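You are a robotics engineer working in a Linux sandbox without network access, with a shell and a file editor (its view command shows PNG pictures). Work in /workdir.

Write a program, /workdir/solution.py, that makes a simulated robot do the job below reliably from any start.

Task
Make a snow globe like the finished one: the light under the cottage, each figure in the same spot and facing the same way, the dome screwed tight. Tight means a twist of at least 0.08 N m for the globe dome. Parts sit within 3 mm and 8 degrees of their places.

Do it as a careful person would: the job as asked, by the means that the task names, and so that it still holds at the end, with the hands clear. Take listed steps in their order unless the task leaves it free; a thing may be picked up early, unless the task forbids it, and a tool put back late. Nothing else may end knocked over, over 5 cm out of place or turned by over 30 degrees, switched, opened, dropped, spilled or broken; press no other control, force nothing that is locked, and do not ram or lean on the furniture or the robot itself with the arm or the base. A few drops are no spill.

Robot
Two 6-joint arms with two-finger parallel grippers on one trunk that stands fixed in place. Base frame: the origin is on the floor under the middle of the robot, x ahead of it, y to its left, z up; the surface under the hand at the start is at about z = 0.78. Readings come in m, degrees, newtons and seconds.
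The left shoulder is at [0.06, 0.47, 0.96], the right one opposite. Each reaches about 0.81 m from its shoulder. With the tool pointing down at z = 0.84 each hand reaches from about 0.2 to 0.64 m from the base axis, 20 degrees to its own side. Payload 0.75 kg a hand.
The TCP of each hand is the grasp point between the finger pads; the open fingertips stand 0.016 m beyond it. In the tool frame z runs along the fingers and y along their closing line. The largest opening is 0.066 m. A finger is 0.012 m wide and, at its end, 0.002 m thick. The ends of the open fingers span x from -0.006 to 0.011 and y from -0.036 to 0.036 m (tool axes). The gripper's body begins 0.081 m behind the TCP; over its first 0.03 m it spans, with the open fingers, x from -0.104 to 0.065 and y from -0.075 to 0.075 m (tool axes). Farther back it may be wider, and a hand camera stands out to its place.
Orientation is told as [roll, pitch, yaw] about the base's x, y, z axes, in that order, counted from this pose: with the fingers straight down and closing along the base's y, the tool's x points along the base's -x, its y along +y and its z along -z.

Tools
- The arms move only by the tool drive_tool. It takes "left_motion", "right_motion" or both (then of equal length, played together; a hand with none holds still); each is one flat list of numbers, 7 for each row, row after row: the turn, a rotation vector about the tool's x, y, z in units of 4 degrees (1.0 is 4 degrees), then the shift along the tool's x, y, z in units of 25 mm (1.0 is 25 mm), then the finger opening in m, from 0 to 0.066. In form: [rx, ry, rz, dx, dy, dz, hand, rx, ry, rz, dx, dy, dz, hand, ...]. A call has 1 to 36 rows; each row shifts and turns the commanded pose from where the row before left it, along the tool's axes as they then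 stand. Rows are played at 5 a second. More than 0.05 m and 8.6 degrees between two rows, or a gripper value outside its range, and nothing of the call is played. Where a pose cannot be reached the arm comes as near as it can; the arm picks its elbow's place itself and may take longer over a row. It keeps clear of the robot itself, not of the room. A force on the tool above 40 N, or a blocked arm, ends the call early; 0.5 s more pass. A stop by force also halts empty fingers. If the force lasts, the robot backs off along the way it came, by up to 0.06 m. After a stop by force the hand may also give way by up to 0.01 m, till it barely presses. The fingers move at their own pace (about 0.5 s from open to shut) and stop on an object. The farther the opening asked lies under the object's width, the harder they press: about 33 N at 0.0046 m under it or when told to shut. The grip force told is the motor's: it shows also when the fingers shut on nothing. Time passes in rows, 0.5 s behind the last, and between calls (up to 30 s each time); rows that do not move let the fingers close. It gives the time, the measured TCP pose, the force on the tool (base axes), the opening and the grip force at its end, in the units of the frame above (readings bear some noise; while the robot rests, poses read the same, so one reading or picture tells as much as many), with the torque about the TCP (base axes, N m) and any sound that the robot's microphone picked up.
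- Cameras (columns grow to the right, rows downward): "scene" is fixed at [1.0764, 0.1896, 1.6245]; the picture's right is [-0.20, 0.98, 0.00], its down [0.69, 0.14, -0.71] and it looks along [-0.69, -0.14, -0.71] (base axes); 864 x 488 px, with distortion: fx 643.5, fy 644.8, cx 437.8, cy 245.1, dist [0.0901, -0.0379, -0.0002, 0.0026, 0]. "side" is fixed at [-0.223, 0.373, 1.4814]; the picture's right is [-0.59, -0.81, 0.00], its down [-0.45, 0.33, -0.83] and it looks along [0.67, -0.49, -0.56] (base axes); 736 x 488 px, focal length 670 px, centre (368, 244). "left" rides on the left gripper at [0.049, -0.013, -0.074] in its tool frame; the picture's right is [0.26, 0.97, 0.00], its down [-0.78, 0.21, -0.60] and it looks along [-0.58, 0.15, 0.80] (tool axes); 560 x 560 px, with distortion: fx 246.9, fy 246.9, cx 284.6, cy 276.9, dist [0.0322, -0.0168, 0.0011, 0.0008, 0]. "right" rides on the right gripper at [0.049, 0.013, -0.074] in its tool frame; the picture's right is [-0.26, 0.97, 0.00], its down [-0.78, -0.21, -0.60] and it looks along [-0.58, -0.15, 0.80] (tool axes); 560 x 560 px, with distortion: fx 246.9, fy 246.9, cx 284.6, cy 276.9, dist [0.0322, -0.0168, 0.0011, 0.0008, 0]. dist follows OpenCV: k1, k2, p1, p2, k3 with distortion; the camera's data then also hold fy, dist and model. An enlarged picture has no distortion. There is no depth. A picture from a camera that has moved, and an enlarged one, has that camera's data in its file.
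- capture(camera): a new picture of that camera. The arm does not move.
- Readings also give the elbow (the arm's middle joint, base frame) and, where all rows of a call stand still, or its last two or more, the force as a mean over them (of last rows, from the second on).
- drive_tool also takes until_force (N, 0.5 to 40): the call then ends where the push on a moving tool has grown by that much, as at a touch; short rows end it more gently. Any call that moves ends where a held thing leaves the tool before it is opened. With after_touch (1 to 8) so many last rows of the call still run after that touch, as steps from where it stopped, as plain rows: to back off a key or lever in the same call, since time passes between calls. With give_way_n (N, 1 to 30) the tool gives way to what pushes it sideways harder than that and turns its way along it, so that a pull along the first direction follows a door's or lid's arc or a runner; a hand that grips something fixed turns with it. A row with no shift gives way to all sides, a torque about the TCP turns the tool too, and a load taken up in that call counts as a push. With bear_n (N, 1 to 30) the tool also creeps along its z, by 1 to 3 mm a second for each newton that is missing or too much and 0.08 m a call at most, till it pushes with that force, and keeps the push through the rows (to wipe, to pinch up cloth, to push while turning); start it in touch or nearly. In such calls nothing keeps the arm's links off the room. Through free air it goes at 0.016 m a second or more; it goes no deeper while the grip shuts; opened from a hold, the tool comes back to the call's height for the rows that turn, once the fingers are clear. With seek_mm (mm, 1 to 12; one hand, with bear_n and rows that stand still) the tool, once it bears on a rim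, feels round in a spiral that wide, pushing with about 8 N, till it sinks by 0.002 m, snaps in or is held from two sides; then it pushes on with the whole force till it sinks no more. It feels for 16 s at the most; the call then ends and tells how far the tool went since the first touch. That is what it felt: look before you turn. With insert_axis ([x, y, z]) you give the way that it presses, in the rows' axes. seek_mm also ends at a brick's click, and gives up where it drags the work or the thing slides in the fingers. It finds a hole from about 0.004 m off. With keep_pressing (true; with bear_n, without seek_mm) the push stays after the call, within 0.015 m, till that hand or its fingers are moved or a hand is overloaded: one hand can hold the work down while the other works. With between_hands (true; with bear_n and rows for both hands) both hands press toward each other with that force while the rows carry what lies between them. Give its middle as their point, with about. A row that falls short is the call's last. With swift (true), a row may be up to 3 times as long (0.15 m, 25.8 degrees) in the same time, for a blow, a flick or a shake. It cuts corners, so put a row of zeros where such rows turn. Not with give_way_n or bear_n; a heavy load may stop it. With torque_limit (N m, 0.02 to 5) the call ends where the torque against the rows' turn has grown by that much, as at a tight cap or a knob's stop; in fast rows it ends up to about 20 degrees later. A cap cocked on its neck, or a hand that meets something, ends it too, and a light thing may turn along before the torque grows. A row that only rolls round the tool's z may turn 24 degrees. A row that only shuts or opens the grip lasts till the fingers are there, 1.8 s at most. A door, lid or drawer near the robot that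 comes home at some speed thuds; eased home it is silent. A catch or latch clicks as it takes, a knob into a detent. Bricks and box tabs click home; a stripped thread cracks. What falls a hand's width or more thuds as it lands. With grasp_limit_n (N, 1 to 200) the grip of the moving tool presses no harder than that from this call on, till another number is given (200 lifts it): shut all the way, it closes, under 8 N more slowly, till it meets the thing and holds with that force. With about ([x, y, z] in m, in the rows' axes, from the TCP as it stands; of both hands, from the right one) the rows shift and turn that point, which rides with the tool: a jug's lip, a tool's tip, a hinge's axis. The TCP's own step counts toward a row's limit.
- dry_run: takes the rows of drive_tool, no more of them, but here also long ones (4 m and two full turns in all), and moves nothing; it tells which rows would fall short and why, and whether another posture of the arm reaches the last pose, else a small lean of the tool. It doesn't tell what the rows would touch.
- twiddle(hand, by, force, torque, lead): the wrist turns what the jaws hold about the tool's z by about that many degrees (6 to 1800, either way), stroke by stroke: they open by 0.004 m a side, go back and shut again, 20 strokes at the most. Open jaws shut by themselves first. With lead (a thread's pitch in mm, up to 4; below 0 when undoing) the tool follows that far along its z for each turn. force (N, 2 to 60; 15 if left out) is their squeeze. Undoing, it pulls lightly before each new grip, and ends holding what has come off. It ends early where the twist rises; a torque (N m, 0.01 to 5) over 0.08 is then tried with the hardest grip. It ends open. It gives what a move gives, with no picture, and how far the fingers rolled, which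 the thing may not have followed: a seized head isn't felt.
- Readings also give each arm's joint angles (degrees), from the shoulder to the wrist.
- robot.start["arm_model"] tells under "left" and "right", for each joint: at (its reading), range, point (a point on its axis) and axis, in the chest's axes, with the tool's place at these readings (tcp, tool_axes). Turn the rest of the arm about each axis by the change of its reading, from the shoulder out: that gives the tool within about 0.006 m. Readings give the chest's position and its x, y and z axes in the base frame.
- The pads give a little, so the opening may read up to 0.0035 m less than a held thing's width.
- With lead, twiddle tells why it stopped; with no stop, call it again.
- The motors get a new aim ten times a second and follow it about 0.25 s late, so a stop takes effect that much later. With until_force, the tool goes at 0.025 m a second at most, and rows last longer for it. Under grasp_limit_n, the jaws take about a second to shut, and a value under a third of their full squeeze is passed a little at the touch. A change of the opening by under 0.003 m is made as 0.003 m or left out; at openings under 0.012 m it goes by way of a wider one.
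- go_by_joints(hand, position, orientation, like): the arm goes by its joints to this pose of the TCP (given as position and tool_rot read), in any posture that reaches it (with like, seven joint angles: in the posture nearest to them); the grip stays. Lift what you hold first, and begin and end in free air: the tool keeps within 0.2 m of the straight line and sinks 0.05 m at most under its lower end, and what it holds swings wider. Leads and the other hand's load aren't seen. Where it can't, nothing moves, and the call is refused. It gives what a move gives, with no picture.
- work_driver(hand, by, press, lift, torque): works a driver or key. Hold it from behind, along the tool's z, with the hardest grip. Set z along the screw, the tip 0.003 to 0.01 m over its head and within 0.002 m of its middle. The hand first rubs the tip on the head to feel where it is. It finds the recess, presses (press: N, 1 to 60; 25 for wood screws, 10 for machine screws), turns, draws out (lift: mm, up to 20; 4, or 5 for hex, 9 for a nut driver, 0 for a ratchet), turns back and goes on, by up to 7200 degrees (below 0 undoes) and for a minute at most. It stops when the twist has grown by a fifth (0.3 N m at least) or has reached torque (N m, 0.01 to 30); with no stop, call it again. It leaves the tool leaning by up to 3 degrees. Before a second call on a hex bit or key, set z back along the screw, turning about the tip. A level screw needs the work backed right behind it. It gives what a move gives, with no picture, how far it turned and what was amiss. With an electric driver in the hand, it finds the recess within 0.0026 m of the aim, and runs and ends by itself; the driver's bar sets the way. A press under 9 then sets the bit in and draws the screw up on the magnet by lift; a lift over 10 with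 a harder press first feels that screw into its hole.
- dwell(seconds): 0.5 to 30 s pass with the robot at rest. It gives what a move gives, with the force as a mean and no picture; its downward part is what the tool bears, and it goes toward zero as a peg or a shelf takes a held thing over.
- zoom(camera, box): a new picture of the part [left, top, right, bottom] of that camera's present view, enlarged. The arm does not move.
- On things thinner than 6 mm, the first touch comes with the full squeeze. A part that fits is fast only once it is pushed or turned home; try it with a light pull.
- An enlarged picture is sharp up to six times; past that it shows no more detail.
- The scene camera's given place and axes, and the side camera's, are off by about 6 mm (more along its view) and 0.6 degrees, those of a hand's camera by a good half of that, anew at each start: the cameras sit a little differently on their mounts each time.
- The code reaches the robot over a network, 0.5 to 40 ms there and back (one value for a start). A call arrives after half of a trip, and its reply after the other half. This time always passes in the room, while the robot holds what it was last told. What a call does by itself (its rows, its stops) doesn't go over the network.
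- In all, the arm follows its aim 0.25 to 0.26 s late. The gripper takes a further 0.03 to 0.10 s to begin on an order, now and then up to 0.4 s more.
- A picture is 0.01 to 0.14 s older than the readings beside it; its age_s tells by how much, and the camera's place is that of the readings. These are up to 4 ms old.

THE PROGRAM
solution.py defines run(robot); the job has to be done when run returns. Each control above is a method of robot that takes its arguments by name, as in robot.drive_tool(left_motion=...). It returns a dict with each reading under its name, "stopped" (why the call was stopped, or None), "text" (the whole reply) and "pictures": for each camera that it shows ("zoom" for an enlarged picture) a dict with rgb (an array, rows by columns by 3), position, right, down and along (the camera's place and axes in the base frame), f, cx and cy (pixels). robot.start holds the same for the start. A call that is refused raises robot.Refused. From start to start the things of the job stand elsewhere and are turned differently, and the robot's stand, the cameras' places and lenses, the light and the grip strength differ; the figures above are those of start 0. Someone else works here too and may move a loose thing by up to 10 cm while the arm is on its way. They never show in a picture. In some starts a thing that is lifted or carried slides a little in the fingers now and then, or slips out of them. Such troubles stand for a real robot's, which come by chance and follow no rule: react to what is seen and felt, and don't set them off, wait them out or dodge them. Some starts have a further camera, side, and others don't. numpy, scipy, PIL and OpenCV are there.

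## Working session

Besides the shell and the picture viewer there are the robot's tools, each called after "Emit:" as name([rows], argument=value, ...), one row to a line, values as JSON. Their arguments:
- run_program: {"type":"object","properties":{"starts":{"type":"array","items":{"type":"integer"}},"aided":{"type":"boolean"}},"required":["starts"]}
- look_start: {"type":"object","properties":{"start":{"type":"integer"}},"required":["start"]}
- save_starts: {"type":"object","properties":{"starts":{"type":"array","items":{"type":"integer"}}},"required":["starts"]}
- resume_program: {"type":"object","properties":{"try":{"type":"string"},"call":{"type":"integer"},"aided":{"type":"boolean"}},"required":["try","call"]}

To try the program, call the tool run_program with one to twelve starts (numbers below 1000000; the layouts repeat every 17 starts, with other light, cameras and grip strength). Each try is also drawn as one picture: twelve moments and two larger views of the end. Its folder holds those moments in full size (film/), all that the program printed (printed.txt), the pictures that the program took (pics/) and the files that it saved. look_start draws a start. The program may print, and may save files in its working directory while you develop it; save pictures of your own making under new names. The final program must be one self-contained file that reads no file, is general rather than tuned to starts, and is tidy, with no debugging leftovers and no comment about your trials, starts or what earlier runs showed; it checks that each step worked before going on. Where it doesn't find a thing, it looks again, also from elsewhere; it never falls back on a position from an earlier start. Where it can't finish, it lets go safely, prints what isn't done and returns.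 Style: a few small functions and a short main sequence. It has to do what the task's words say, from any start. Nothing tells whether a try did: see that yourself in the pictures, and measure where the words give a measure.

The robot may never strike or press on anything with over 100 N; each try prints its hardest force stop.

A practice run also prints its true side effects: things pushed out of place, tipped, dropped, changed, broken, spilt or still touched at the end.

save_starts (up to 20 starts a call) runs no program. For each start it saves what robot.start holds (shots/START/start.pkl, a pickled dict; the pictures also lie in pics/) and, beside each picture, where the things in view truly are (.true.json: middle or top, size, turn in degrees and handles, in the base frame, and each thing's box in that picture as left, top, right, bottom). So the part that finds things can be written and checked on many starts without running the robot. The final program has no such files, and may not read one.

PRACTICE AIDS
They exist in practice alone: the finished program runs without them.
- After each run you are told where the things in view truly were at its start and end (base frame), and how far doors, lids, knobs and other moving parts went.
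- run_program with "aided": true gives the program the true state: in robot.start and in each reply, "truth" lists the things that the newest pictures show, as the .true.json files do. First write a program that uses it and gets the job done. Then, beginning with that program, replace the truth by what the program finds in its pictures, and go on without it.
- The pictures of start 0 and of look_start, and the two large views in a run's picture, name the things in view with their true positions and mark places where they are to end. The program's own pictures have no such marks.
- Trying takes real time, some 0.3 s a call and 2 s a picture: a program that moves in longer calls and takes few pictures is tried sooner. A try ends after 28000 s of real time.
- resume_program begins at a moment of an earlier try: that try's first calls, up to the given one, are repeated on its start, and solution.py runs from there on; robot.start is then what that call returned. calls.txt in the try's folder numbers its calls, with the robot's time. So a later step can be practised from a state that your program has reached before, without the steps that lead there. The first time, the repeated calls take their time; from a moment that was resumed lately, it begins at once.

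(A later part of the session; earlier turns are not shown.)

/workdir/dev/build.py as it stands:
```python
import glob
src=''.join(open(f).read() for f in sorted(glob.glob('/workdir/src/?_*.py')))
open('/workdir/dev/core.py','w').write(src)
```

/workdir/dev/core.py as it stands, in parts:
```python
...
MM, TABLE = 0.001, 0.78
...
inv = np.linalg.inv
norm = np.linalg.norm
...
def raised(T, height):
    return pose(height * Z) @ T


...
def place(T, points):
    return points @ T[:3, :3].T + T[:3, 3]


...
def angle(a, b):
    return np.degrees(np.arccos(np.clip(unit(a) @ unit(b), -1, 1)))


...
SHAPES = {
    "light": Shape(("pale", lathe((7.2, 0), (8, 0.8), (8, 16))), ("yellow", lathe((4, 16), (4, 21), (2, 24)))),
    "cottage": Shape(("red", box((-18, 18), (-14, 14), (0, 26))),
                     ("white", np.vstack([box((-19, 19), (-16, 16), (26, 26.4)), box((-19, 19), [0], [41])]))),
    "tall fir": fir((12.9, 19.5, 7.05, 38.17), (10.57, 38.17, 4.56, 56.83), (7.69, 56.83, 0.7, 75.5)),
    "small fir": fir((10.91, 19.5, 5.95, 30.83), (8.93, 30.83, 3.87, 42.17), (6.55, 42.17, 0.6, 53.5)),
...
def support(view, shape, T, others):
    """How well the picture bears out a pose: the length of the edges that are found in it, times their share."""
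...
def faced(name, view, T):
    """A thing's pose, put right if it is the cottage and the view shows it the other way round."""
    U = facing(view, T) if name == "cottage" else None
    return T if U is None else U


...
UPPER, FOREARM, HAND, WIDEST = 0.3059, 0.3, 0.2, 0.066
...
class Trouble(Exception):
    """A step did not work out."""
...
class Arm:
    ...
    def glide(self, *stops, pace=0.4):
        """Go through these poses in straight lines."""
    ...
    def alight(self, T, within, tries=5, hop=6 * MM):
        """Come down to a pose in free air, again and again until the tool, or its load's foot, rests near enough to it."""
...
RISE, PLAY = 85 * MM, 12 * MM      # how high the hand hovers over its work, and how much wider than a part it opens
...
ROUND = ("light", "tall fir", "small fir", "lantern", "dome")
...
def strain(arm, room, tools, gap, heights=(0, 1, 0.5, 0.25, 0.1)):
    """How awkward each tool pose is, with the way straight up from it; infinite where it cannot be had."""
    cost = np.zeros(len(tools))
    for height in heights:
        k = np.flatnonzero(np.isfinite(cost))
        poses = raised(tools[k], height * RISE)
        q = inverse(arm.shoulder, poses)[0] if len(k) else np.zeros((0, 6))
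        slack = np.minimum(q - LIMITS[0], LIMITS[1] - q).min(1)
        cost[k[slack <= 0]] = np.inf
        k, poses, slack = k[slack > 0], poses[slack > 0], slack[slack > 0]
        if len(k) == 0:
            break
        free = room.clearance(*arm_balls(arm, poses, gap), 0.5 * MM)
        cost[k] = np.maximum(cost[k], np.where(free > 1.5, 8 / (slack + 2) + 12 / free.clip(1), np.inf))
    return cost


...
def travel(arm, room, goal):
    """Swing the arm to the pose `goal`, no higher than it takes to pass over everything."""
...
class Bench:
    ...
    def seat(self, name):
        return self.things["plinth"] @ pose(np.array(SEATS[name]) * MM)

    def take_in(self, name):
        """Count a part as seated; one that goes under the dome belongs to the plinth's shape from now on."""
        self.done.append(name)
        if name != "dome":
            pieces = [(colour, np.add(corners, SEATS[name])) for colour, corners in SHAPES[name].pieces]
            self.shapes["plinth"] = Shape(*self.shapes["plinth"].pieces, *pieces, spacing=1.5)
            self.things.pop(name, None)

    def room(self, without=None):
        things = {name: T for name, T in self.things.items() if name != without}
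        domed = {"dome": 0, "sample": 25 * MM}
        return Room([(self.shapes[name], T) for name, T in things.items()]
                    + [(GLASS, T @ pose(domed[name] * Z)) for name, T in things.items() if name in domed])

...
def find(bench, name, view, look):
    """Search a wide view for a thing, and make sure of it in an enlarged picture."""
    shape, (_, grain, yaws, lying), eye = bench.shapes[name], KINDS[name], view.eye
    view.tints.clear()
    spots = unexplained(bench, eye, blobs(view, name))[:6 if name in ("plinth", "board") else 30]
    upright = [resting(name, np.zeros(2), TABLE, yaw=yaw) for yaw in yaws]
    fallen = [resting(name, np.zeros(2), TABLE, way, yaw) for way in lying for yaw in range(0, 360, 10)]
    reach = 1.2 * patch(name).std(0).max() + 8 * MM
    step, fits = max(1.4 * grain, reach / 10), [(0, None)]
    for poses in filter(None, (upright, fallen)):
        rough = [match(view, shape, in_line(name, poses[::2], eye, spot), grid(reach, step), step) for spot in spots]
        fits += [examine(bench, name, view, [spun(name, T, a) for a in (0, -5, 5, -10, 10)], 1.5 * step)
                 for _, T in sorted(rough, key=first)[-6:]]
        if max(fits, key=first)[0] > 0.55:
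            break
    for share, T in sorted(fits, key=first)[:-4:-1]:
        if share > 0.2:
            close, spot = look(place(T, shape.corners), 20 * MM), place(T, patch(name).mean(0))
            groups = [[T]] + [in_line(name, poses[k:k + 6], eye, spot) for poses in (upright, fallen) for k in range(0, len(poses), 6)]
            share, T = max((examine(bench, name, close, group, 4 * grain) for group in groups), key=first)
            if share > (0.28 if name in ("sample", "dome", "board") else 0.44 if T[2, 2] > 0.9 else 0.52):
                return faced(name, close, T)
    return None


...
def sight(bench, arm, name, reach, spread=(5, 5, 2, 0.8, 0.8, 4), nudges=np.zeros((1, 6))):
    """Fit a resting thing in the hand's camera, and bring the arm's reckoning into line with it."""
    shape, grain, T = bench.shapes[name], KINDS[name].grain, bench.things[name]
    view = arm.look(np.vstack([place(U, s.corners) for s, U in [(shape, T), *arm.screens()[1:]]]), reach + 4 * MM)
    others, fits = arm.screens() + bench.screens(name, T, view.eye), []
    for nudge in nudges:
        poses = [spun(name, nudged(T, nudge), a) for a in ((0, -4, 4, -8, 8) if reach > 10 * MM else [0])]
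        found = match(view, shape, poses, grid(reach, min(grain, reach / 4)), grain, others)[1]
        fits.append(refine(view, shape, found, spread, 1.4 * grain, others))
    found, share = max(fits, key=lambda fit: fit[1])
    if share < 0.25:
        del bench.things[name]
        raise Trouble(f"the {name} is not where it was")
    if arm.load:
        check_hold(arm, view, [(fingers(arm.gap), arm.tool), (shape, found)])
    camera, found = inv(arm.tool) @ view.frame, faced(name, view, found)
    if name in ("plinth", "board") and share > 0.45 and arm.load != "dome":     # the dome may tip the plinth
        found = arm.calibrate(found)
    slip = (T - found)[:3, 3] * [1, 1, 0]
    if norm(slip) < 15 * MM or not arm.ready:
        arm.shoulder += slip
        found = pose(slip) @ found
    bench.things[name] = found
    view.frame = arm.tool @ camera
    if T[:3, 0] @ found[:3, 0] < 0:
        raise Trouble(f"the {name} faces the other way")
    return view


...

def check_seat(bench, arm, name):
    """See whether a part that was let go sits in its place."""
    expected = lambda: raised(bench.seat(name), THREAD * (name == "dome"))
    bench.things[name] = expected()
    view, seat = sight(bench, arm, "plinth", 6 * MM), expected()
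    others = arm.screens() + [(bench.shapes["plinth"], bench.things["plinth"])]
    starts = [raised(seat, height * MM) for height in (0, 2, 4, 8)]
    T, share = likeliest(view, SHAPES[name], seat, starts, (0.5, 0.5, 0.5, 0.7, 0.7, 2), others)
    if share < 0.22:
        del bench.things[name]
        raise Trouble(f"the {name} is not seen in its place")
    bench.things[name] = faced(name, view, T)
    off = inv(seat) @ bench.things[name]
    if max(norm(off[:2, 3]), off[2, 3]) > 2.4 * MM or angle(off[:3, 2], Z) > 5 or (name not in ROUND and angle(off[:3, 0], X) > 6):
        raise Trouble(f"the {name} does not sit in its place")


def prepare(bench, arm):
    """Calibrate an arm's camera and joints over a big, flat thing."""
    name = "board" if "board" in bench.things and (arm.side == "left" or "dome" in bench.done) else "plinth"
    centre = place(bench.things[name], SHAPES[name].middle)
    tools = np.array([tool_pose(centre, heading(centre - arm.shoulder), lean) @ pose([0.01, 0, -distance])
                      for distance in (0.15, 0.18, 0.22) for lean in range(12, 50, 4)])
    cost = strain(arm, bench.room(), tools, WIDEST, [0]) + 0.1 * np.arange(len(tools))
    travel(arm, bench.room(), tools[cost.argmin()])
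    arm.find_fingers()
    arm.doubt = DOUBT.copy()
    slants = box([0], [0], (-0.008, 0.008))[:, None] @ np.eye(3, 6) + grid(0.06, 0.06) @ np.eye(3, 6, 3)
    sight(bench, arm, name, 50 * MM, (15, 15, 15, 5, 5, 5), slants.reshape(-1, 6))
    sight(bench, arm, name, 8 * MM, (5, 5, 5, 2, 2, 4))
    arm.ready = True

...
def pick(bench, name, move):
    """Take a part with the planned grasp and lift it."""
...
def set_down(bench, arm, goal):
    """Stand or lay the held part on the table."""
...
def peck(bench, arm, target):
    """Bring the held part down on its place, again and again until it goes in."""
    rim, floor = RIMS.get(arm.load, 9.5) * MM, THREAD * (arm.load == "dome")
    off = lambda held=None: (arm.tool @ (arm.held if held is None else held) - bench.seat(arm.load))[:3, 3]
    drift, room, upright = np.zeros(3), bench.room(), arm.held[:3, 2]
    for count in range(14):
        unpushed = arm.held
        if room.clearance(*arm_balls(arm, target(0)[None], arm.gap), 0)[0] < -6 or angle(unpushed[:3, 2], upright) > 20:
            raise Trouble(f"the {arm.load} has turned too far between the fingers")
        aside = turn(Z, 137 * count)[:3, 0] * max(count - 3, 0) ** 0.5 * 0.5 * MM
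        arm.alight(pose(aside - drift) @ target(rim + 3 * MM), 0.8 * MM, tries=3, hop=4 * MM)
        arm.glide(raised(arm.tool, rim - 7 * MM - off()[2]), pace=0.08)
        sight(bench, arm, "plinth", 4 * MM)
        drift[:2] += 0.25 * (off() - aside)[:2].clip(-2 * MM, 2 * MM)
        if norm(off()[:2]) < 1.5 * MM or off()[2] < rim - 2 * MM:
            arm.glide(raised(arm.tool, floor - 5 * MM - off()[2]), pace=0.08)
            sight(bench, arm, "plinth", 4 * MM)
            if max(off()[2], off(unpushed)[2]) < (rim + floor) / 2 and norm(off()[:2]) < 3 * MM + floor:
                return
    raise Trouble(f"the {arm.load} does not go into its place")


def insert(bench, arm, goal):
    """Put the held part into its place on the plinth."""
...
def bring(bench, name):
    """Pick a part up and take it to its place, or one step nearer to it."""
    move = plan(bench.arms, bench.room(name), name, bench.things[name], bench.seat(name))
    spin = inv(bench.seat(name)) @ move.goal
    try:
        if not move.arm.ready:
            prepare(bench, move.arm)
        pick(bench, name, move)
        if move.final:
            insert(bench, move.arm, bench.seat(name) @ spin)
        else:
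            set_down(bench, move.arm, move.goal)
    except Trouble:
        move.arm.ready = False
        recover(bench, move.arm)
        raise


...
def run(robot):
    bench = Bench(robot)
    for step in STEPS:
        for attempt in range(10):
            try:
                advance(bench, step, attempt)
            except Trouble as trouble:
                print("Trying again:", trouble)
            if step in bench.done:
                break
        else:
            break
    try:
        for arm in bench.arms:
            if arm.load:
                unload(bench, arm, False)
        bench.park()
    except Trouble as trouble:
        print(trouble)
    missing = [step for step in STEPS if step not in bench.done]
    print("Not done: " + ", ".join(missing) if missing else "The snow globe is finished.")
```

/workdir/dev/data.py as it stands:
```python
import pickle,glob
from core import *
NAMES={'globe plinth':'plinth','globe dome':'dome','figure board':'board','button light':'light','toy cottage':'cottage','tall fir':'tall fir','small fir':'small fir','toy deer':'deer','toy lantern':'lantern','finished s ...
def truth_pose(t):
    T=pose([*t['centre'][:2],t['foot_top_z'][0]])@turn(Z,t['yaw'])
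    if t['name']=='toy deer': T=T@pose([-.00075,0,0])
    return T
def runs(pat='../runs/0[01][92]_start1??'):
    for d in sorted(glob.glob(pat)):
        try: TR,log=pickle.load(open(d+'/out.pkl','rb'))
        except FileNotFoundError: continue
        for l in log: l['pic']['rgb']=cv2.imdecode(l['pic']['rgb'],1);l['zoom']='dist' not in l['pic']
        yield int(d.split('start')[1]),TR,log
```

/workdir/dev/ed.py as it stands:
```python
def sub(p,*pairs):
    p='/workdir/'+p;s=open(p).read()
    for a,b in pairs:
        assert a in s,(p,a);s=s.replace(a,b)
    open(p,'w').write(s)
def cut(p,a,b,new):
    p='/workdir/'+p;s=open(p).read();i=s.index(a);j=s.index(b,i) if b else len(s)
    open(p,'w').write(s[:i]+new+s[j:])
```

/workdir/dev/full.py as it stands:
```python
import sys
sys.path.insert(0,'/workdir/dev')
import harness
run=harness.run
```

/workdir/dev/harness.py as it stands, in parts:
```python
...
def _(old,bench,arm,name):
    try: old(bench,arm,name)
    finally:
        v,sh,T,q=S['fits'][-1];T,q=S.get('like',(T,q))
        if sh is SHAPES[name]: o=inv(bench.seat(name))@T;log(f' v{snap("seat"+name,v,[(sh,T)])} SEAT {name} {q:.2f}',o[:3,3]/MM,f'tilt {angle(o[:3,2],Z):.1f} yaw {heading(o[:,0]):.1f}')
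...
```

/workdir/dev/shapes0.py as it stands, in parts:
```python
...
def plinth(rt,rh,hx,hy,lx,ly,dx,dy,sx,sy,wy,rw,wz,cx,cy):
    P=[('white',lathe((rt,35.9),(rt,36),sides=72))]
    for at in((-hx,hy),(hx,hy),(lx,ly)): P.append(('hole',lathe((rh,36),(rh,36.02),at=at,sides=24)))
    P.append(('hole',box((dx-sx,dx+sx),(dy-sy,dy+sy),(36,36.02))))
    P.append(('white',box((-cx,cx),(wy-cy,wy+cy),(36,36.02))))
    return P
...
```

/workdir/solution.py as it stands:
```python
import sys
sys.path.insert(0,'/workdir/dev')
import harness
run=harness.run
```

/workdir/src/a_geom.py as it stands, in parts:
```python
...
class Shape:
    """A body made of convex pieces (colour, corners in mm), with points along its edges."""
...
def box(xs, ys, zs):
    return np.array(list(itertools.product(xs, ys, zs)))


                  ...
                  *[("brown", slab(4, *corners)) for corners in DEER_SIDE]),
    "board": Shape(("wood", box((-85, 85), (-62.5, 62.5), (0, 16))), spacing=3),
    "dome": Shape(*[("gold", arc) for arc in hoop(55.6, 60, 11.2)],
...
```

View /workdir/dev/m1.png

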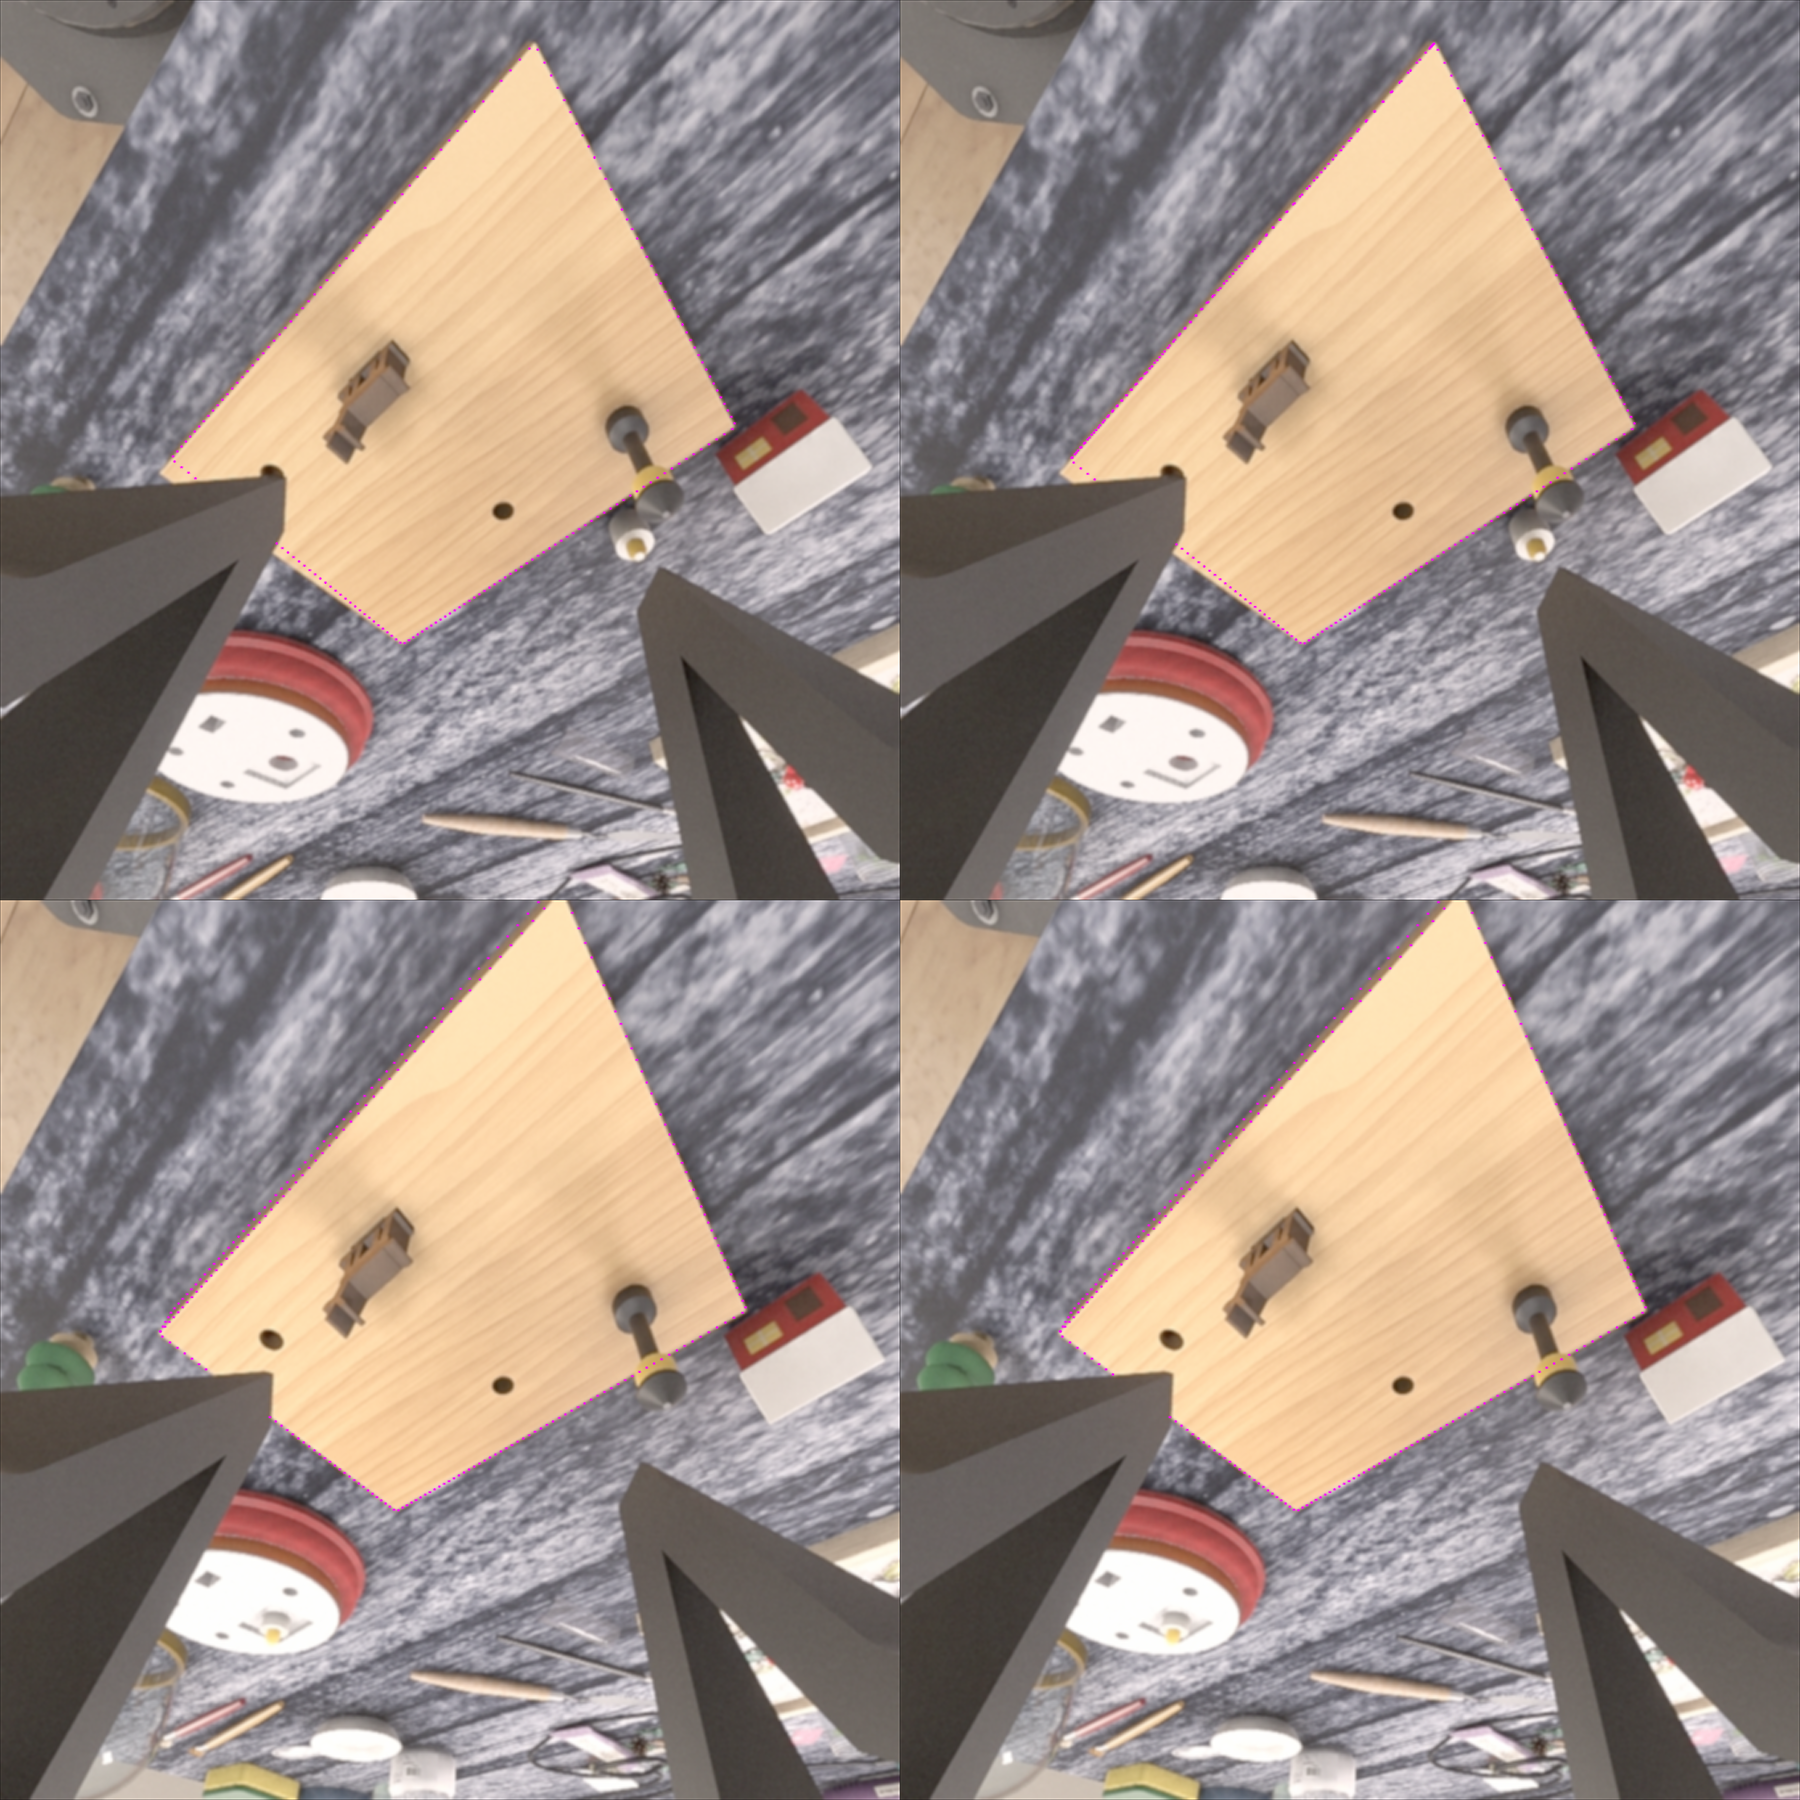

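```bash
cd /workdir/dev; cat > /tmp/e.py <<'E'
from ed import *
sub('src/a_geom.py',
('''    "board": Shape(("wood", box((-85, 85), (-62.5, 62.5), (0, 16))), spacing=3),''',
'''    "board": Shape(("wood", box((-85, 85), (-62.5, 62.5), (15.8, 16))),
                   ("brown", box((-84.8, 84.8), (-62.3, 62.3), (0, 15.9))), spacing=3),'''))
E
PYTHONPATH=. python3 /tmp/e.py; python3 build.py; sed -i 's/04\[5\]/04[345]/' t42.py;  python3 t42.py 2>&1| sed 's/  */ /g'; cat t17.py
```

```text
043_start204 167 share 0.95 98 [-19.2 -11.3 2.7 -1.3 2.4 1.6] | support 0.95 99 [-19.2 -11.3 2.7 -1.3 2.5 1.5] n good 10
043_start209 81 share 0.92 73 [-18.9 29.0 -2.7 3.2 1.4 2.8] | support 0.92 74 [-18.9 29.0 -2.7 3.2 1.4 2.8] n good 11
044_start211 32 share 0.95 88 [-18.2 -7.7 3.7 -0.6 -0.0 -2.4] | support 0.95 88 [-18.2 -7.7 3.8 -0.5 -0.1 -2.4] n good 10
044_start213 32 share 0.86 93 [ 1.3 -9.3 5.3 -4.6 2.3 6.5] | support 0.86 93 [ 1.3 -9.3 5.3 -4.6 2.3 6.5] n good 9
044_start214 32 share 0.96 95 [ 3.3 31.5 -1.6 2.9 1.9 -3.1] | support 0.96 95 [ 3.3 31.6 -1.6 2.8 2.0 -3.2] n good 14
044_start215 32 share 0.94 106 [-11.9 0.8 2.4 -3.2 1.1 1.2] | support 0.94 107 [-11.9 0.8 2.4 -3.2 1.1 1.1] n good 9
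045_start213 32 share 0.77 104 [ 4.9 -8.0 -0.2 -4.8 -3.2 6.5] | support 0.67 151 [ 3.0 -8.2 6.2 -4.6 2.2 6.6] n good 9
045_start213 179 share 0.67 148 [ 3.8 -7.3 6.8 -4.8 2.5 6.7] | support 0.67 148 [ 3.7 -7.3 6.8 -4.8 2.5 6.7] n good 6
045_start213 238 share 0.75 104 [ 5.8 -9.6 1.1 -5.0 -3.6 6.6] | support 0.70 157 [ 3.9 -9.6 7.8 -4.9 2.4 6.6] n good 6
045_start214 32 share 0.80 159 [ 0.4 31.7 -4.6 3.0 1.6 -3.1] | support 0.80 159 [ 0.4 31.7 -4.7 3.0 1.6 -3.1] n good 4
045_start214 183 share 0.96 153 [-2.5 31.1 -4.2 2.8 2.2 -3.1] | support 0.96 153 [-2.5 31.1 -4.2 2.8 2.2 -3.1] n good 9
045_start215 32 share 0.78 181 [-12.6 -0.1 3.5 -3.2 1.0 1.1] | support 0.78 181 [-12.6 -0.1 3.4 -3.3 0.9 1.1] n good 10
045_start215 94 share 0.70 171 [-11.9 0.1 3.7 -3.3 0.8 1.2] | support 0.70 171 [-11.9 0.1 3.7 -3.3 0.8 1.2] n good 9
import sys,time,core
from emu import *
INV={v:k for k,v in NAMES.items()}
fits=[];wide=[];old=core.examine
def rf(b,n,v,*a):
    r=old(b,n,v,*a);(wide if v is view else fits).append((v,SHAPES[n],r[1],r[0]));return r
core.examine=rf
want=[int(a) for a in sys.argv[1:]];ims=[];labs=[]
for s,TR,log in runs():
    if want and s not in want: continue
    scene,look,R=emulator(log);o=[]
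    b=Bench.__new__(Bench);b.things={};b.done=[];b.shapes=SHAPES;b.robot=R();b.robot.start={'pictures':{'scene':log[0]['pic']}};view,look=next(viewpoints(b));t0=time.process_time();ref=None
    for n in KINDS:
        fits.clear();wide.clear();T=find(b,n,view,look);t=TR[INV[n]];q='/'.join(f'{max(f[3] for f in fits if f[0] is v)*100:.0f}' for v in dict.fromkeys(f[0] for f in fits))+'('+','.join(f'{x*100:.0f}' for x in sorted([f[3] for f in wide])[::-1][:2])+')'
        if T is None:
            o.append(f'{n[:3]} MISS {q}')
            for f in sorted(wide,key=lambda f:-f[3])[:2]+sorted(fits,key=lambda f:-f[3])[:1]: ims.append(draw(f[0],[(f[1],f[2])],size=300));labs.append(f'{s} {n} {f[3]:.2f}')
            continue
        b.things[n]=T;c=place(T,SHAPES[n].corners);z=c[:,2].min()-t['foot_top_z'][0];c=(c.min(0)+c.max(0))/2 if t['tilt']>10 else place(T,SHAPES[n].middle)
        d=(c-t['centre'])/MM;y=(heading(T[:,0])-t['yaw']+180)%360-180
        if n in('board',): y=(y+90)%180-90
        o.append(f"{n[:3]} "+(f"{d[0]:.0f},{d[1]:.0f} " if n in('plinth','light') or norm(d)>30 else '')+(f'DZ{z/MM:.0f} ' if abs(z)>2*MM else '')+(f'Y{y:.0f} ' if n not in(*ROUND,'sample') and abs(y)>3 else '')+(f"TILT{angle(T[:3,2],Z):.0f}/{t['tilt']} " if abs(angle(T[:3,2],Z)-t['tilt'])>4 else '')+q)
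    print(s,f'{time.process_time()-t0:.0f}s',' | '.join(o),flush=True)
if ims: mont(ims[:20],f'm{1+(want[:1]>[107])}.png',5,1,labs)
```

```bash
cd /workdir/dev; cat > /tmp/e.py <<'E'
from ed import *
sub('src/g_skills.py',
('''    found, share = max(fits, key=lambda fit: fit[1])
    if share < 0.25:
        del''','''    found, share = max(fits, key=lambda fit: support(view, shape, fit[0], others))
    if share < 0.25 and reach < 20 * MM:
        return sight(bench, arm, name, 20 * MM, spread)
    if share < 0.25:
        del'''),
('''def check_seat(bench, arm, name):
    """See whether a part that was let go sits in its place."""
''','''def check_seat(bench, arm, name):
    """See whether a part sits in its place; if so, count it in and lift the hand away."""
'''),
('''    if share < 0.22:
        del bench.things[name]
        raise Trouble(f"the {name} is not seen in its place")
    bench.things[name] = faced(name, view, T)
    off = inv(seat) @ bench.things[name]
    if max(norm(off[:2, 3]), off[2, 3]) > 2.4 * MM or angle(off[:3, 2], Z) > 5 or (name not in ROUND and angle(off[:3, 0], X) > 6):
        raise Trouble(f"the {name} does not sit in its place")
''','''    bench.things[name] = faced(name, view, T)
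    off = inv(seat) @ bench.things[name]
    straight = angle(off[:3, 2], Z) < 5 and (name in ROUND or angle(off[:3, 0], X) < 6)
    if share < 0.22:
        del bench.things[name]
    elif straight and max(norm(off[:2, 3]), off[2, 3]) < 2.4 * MM:
        bench.take_in(name)
        arm.glide(raised(arm.tool, RISE - 20 * MM))
    return name in bench.done


def dome_is_on(bench, move):
    """Whether the dome lies on its thread already, where it cannot be lifted without the plinth."""
    if norm((move.start - bench.seat("dome"))[:2, 3]) > 15 * MM:
        return False
    move.arm.opening = WIDEST
    travel(move.arm, bench.room(), raised(move.start @ move.grasp, 30 * MM))
    sight(bench, move.arm, "plinth", 25 * MM)
    return check_seat(bench, move.arm, "dome")
'''),
('''0.8 * MM, tries=3, hop=4 * MM)''','''0.8 * MM, tries=5, hop=4 * MM)'''),
('''                return
    raise Trouble(f"the {arm.load} does not go''','''                return
        arm.alight(raised(arm.tool, rim + 6 * MM - off()[2]), 2 * MM, tries=1)
        sight(bench, arm, "plinth", 4 * MM)
    raise Trouble(f"the {arm.load} does not go'''),
('''    check_seat(bench, arm, name)
    bench.take_in(name)
    arm.glide(raised(arm.tool, RISE - 20 * MM))
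''','''    if not check_seat(bench, arm, name):
        raise Trouble(f"the {name} does not sit in its place")
'''))
sub('src/h_main.py',
('''    """Pick a part up and take it to its place, or one step nearer to it."""
''','''    """Pick a part up and take it to its place, or one step nearer to it. An arm that is not ready is only calibrated."""
'''),
('''            prepare(bench, move.arm)
        pick(bench, name, move)
        if move.final:
            insert(bench, move.arm, bench.seat(name) @ spin)
        else:
            set_down(bench, move.arm, move.goal)
''','''            prepare(bench, move.arm)
        elif name != "dome" or not dome_is_on(bench, move):
            pick(bench, name, move)
            if move.final:
                insert(bench, move.arm, bench.seat(name) @ spin)
            else:
                set_down(bench, move.arm, move.goal)
'''),
('for attempt in range(10):','for attempt in range(16):'))
sub('src/f_bench.py',
('if share > (0.28 if name in ("sample", "dome", "board") else','if share > (0.28 if shape.radius > 50 * MM else'))
sub('src/e_plan.py',
('''        k, poses, slack = k[slack > 0], poses[slack > 0], slack[slack > 0]
''','''        k, poses, elbow, slack = (column[slack > 0] for column in (k, poses, q[:, 2], slack))
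'''),
('''        cost[k] = np.maximum(cost[k], np.where(free > 1.5, 8 / (slack + 2) + 12 / free.clip(1), np.inf))
''','''        awkward = 8 / (slack + 2) + ((52 - elbow).clip(0) / 9) ** 2 + 12 / free.clip(1)
        cost[k] = np.maximum(cost[k], np.where(free > 1.5, awkward, np.inf))
'''))
E
PYTHONPATH=. python3 /tmp/e.py; python3 build.py; python3 -c "
from core import *
print({n:round(s.radius*1e3) for n,s in SHAPES.items()})"; cat t13.py; (python3 t17.py 102 103 104 105 106 107 > /tmp/a.txt &  python3 t17.py 108 110 113 114 116 117 118 > /tmp/b.txt; wait); cat /tmp/a.txt /tmp/b.txt
```

```text
{'light': 14, 'cottage': 31, 'tall fir': 38, 'small fir': 27, 'lantern': 33, 'deer': 26, 'board': 106, 'dome': 93, 'plinth': 68, 'sample': 106}
import sys,time,types,json,glob,pickle
from core import *
from data import *
np.set_printoptions(precision=2,suppress=True,linewidth=170)
def layout(k):
    th={}
    for f in glob.glob(f'../shots/{k}/pics/*.true.json'):
        j=json.load(open(f));j=j if isinstance(j,list) else j.get('things',j)
        for t in j:
            if t['name'] in NAMES:
                T=truth_pose(t)
                if t['tilt']>60: T=resting(NAMES[t['name']],np.array(t['centre'][:2]),TABLE,(137.4,0),t['yaw'])
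                th[NAMES[t['name']]]=T
    return th
if __name__=='__main__':
  arms=[types.SimpleNamespace(side=s,shoulder=np.array([.06,y,1.0])) for s,y in(('L',.47),('R',-.47))]
  st=pickle.load(open('../shots/0/start.pkl','rb'))
  for a,s in zip(arms,('left','right')): A=Arm(types.SimpleNamespace(start=st),s);a.shoulder=A.shoulder;a.mount=A.mount
  for k in map(int,sys.argv[1:]):
    th=layout(k);out=[];t0=time.time()
    th.setdefault('sample',th['dome']@pose()) if False else None
    b=Bench.__new__(Bench);b.things=th;b.shapes=SHAPES;b.done=[]
    if 'sample' not in th: th['sample']=pose(th['dome'][:3,3]-[0,.175,0])
    if len(th)<10: print(k,'missing',set(SHAPES)-set(th));continue
    for name in ('light','cottage','deer','small fir','lantern','tall fir','dome'):
        s=name+':'
        for step in range(5):
            try: m=plan(arms,b.room(name),name,th[name],th['plinth']@pose(np.array(SEATS[name])*MM))
            except Trouble: s+='FAIL';break
            l=[np.degrees(np.arctan2(-T[2,0],-T[2,2])) for T in(m.start@m.grasp,m.goal@m.grasp)]
            s+=f'{m.arm.side}{l[0]:.0f}'+(f'>{l[1]:.0f}' if abs(l[0]-l[1])>2 else '')+('*' if m.width!=GRIPS[name][0][1]*MM else '')+' ';th[name]=m.goal
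            if m.final: break
        out.append(s)
    b.arms=arms;th['dome']=raised(b.seat('dome'),.0065);a,g,y=stroke(b);out.append(f'screw {a.side} lean {angle(g[:3,2],-Z):.0f} sweep {12*len(y)-12}')
    print(k,round(time.time()-t0,1),*out)
102 27s pli -5,-11 67(71,46) | sam 54(57,11) | dom 57(53,20) | boa 86(85,36) | cot 99(97,33) | tal 83(76,30) | sma 89(82,21) | lan 71(86,38) | dee 69(68,52) | lig -8,-12 89(76,46)
103 29s pli 25,-6 66(68,43) | sam 28,-16 50(52,14) | dom 69(72,71) | boa 89(86,86) | cot 94(88,28) | tal 91(88,27) | sma 77(80,14) | lan 72(77,25) | dee 74(77,38) | lig 23,-8 86(82,42)
104 29s pli 3,-6 58(51,44) | sam 55(56,15) | dom 68(67,67) | boa 82(83,35) | cot 99(98,32) | tal 90(94,21) | sma 59(62,9) | lan 64(73,73) | dee 72(68,65) | lig -0,-3 83(80,32)
105 24s pli -11,6 68(69,44) | sam 55(56,8) | dom 60(58,58) | boa 88(87,35) | cot 98(96,32) | tal 85(80,31) | sma 87(84,20) | lan 78(86,41) | dee 74(72,41) | lig -12,7 85(74,42)
106 25s pli -1,5 62(57,49) | sam 56(58,7) | dom 64(67,21) | boa 93(92,36) | cot 99(98,26) | tal 93(92,29) | sma 90(91,17) | lan 78(89,31) | dee 78(70,39) | lig -1,4 86(83,31)
107 27s pli -3,-18 67(70,46) | sam 54(57,56) | dom 57(54,54) | boa 94(85,23) | cot 98(94,29) | tal 89(81,33) | sma 85(82,21) | lan 68(81,40) | dee 72(67,34) | lig -7,-20 91(91,22)
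108 31s pli -7,-2 69(72,46) | sam 57(59,7) | dom 67(64,20) | boa 93(91,91) | cot 100(98,40) | tal 85(80,50) | sma 80(62,16) | lan 76(86,35) | dee 77(41,31) | lig -9,-3 89(82,34)
110 27s pli -3,-7 60(61,17) | sam 33(34,34) | dom 57(56,56) | boa 71(70,30) | cot 89(89,20) | tal 88(86,36) | sma 89(86,7) | lan 85(86,26) | dee 78(68,67) | lig -3,-6 82(81,11)
113 32s pli 12,-6 70(70,43) | sam 56(59,58) | dom 67(65,19) | boa 79(81,20) | cot 100(96,26) | tal 89(83,26) | sma 85(71,19) | lan 86(82,32) | dee 76(51,45) | lig 12,-6 88(83,24)
114 29s pli 14,-12 63(66,19) | sam 43(43,43) | dom 67(66,66) | boa 85(86,86) | cot 94(93,29) | tal 93(88,30) | sma 89(84,11) | lan 80(89,23) | dee 70(44,40) | lig 12,-11 68(71,18)
116 27s pli 4,-4 68(71,19) | sam 48(49,49) | dom 66(64,64) | boa 86(79,79) | cot 98(97,30) | tal 88(90,31) | sma 89(86,10) | lan 70(73,34) | dee 81(78,40) | lig 2,-4 84(75,36)
117 32s pli 16,-6 69(72,18) | sam 59(65,65) | dom 64(68,21) | boa 90(85,35) | cot DZ11 94(79,33) | tal 74(54,33) | sma 81(70,15) | lan 87(82,31) | dee 77(64,40) | lig 20,-6 81(70,26)
118 30s pli -12,16 66(73,18) | sam -18,25 50(53,52) | dom 60(61,25) | boa 84(76,38) | cot DZ11 92(76,34) | tal 87(83,48) | sma 70(43,21) | lan 68(69,33) | dee 79(73,52) | lig -9,11 92(79,31)
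```

```bash
cd /workdir/dev; (python3 t13.py 0 1 2 3 4 5 6 7 8 > /tmp/a.txt 2>&1 & python3 t13.py 9 10 11 12 13 14 15 16 > /tmp/b.txt 2>&1; wait); cat /tmp/a.txt /tmp/b.txt; cmp ../solution.py full.py && echo harness
```

```text
0 7.3 light:R10  cottage:R20  deer:R20  small fir:L30 R30  lantern:R40  tall fir:R40  dome:R20  screw R lean 0 sweep 300
1 4.0 light:R10  cottage:R10  deer:R10  small fir:L20 R10  lantern:R30  tall fir:L40  dome:R10  screw R lean 0 sweep 300
2 3.6 light:L20 R10  cottage:R30  deer:R10  small fir:R10  lantern:R30  tall fir:R-0  dome:R10  screw R lean 0 sweep 300
3 7.5 light:R20  cottage:L10 R40  deer:R10  small fir:R20  lantern:R30  tall fir:L10 R40  dome:R10  screw R lean 0 sweep 300
4 6.0 light:R10  cottage:R40  deer:R10  small fir:R10  lantern:R30  tall fir:R20  dome:R10  screw R lean 0 sweep 300
5 9.3 light:R20  cottage:L40 R-0  deer:R30 R20  small fir:L40  lantern:L30 R-10  tall fir:R20  dome:R20  screw R lean 0 sweep 300
6 7.2 light:R10  cottage:R20  deer:L10 R10  small fir:L30  lantern:L40  tall fir:L30 R10  dome:R20  screw R lean 0 sweep 300
7 8.4 light:L40  cottage:L20 L40  deer:R10  small fir:L10 R50  lantern:R40  tall fir:R50  dome:R10  screw R lean 0 sweep 300
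8 6.3 light:R30  cottage:R40* R20  deer:L40  small fir:R20  lantern:L40  tall fir:L40  dome:R30  screw R lean 12 sweep 84
9 8.4 light:L10 R10  cottage:L30* R20  deer:L40  small fir:R10  lantern:R50  tall fir:L40  dome:R20  screw R lean 0 sweep 300
10 4.2 light:L10 R10  cottage:R30  deer:R10  small fir:R10  lantern:R30  tall fir:R30  dome:R10  screw R lean 0 sweep 300
11 3.4 light:L20  cottage:L20*  deer:L20  small fir:L30 R10  lantern:L20  tall fir:L20  dome:R10  screw R lean 0 sweep 300
12 8.3 light:R10  cottage:R20  deer:L10 R10  small fir:R-20  lantern:L10 R-10  tall fir:R40  dome:R20  screw R lean 8 sweep 132
13 6.8 light:R40  cottage:R40  deer:R20  small fir:L30 R20  lantern:R40  tall fir:R-0  dome:R10  screw R lean 0 sweep 300
14 6.8 light:L20 R10  cottage:L10 L40  deer:R10  small fir:R20  lantern:R-30  tall fir:R20  dome:R10  screw R lean 0 sweep 300
15 8.3 light:R20  cottage:L-7>44 R56>-30  deer:R20  small fir:R10  lantern:R40  tall fir:R30  dome:R10  screw R lean 0 sweep 300
16 11.6 light:L20  cottage:L-17>34* R-46>40  deer:L30  small fir:L10  lantern:L30  tall fir:L-20  dome:R10  screw R lean 0 sweep 300
harness
```

```bash
cd /workdir/dev; sed -i 's/    try: old(bench,arm,name)$/    try: return old(bench,arm,name)/' harness.py; grep -n "return old(bench,arm,name)" harness.py; cat full.py; python3 build.py; cp full.py ../solution.py
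```

```text
76:    try: return old(bench,arm,name)
import sys
sys.path.insert(0,'/workdir/dev')
import harness
run=harness.run
```

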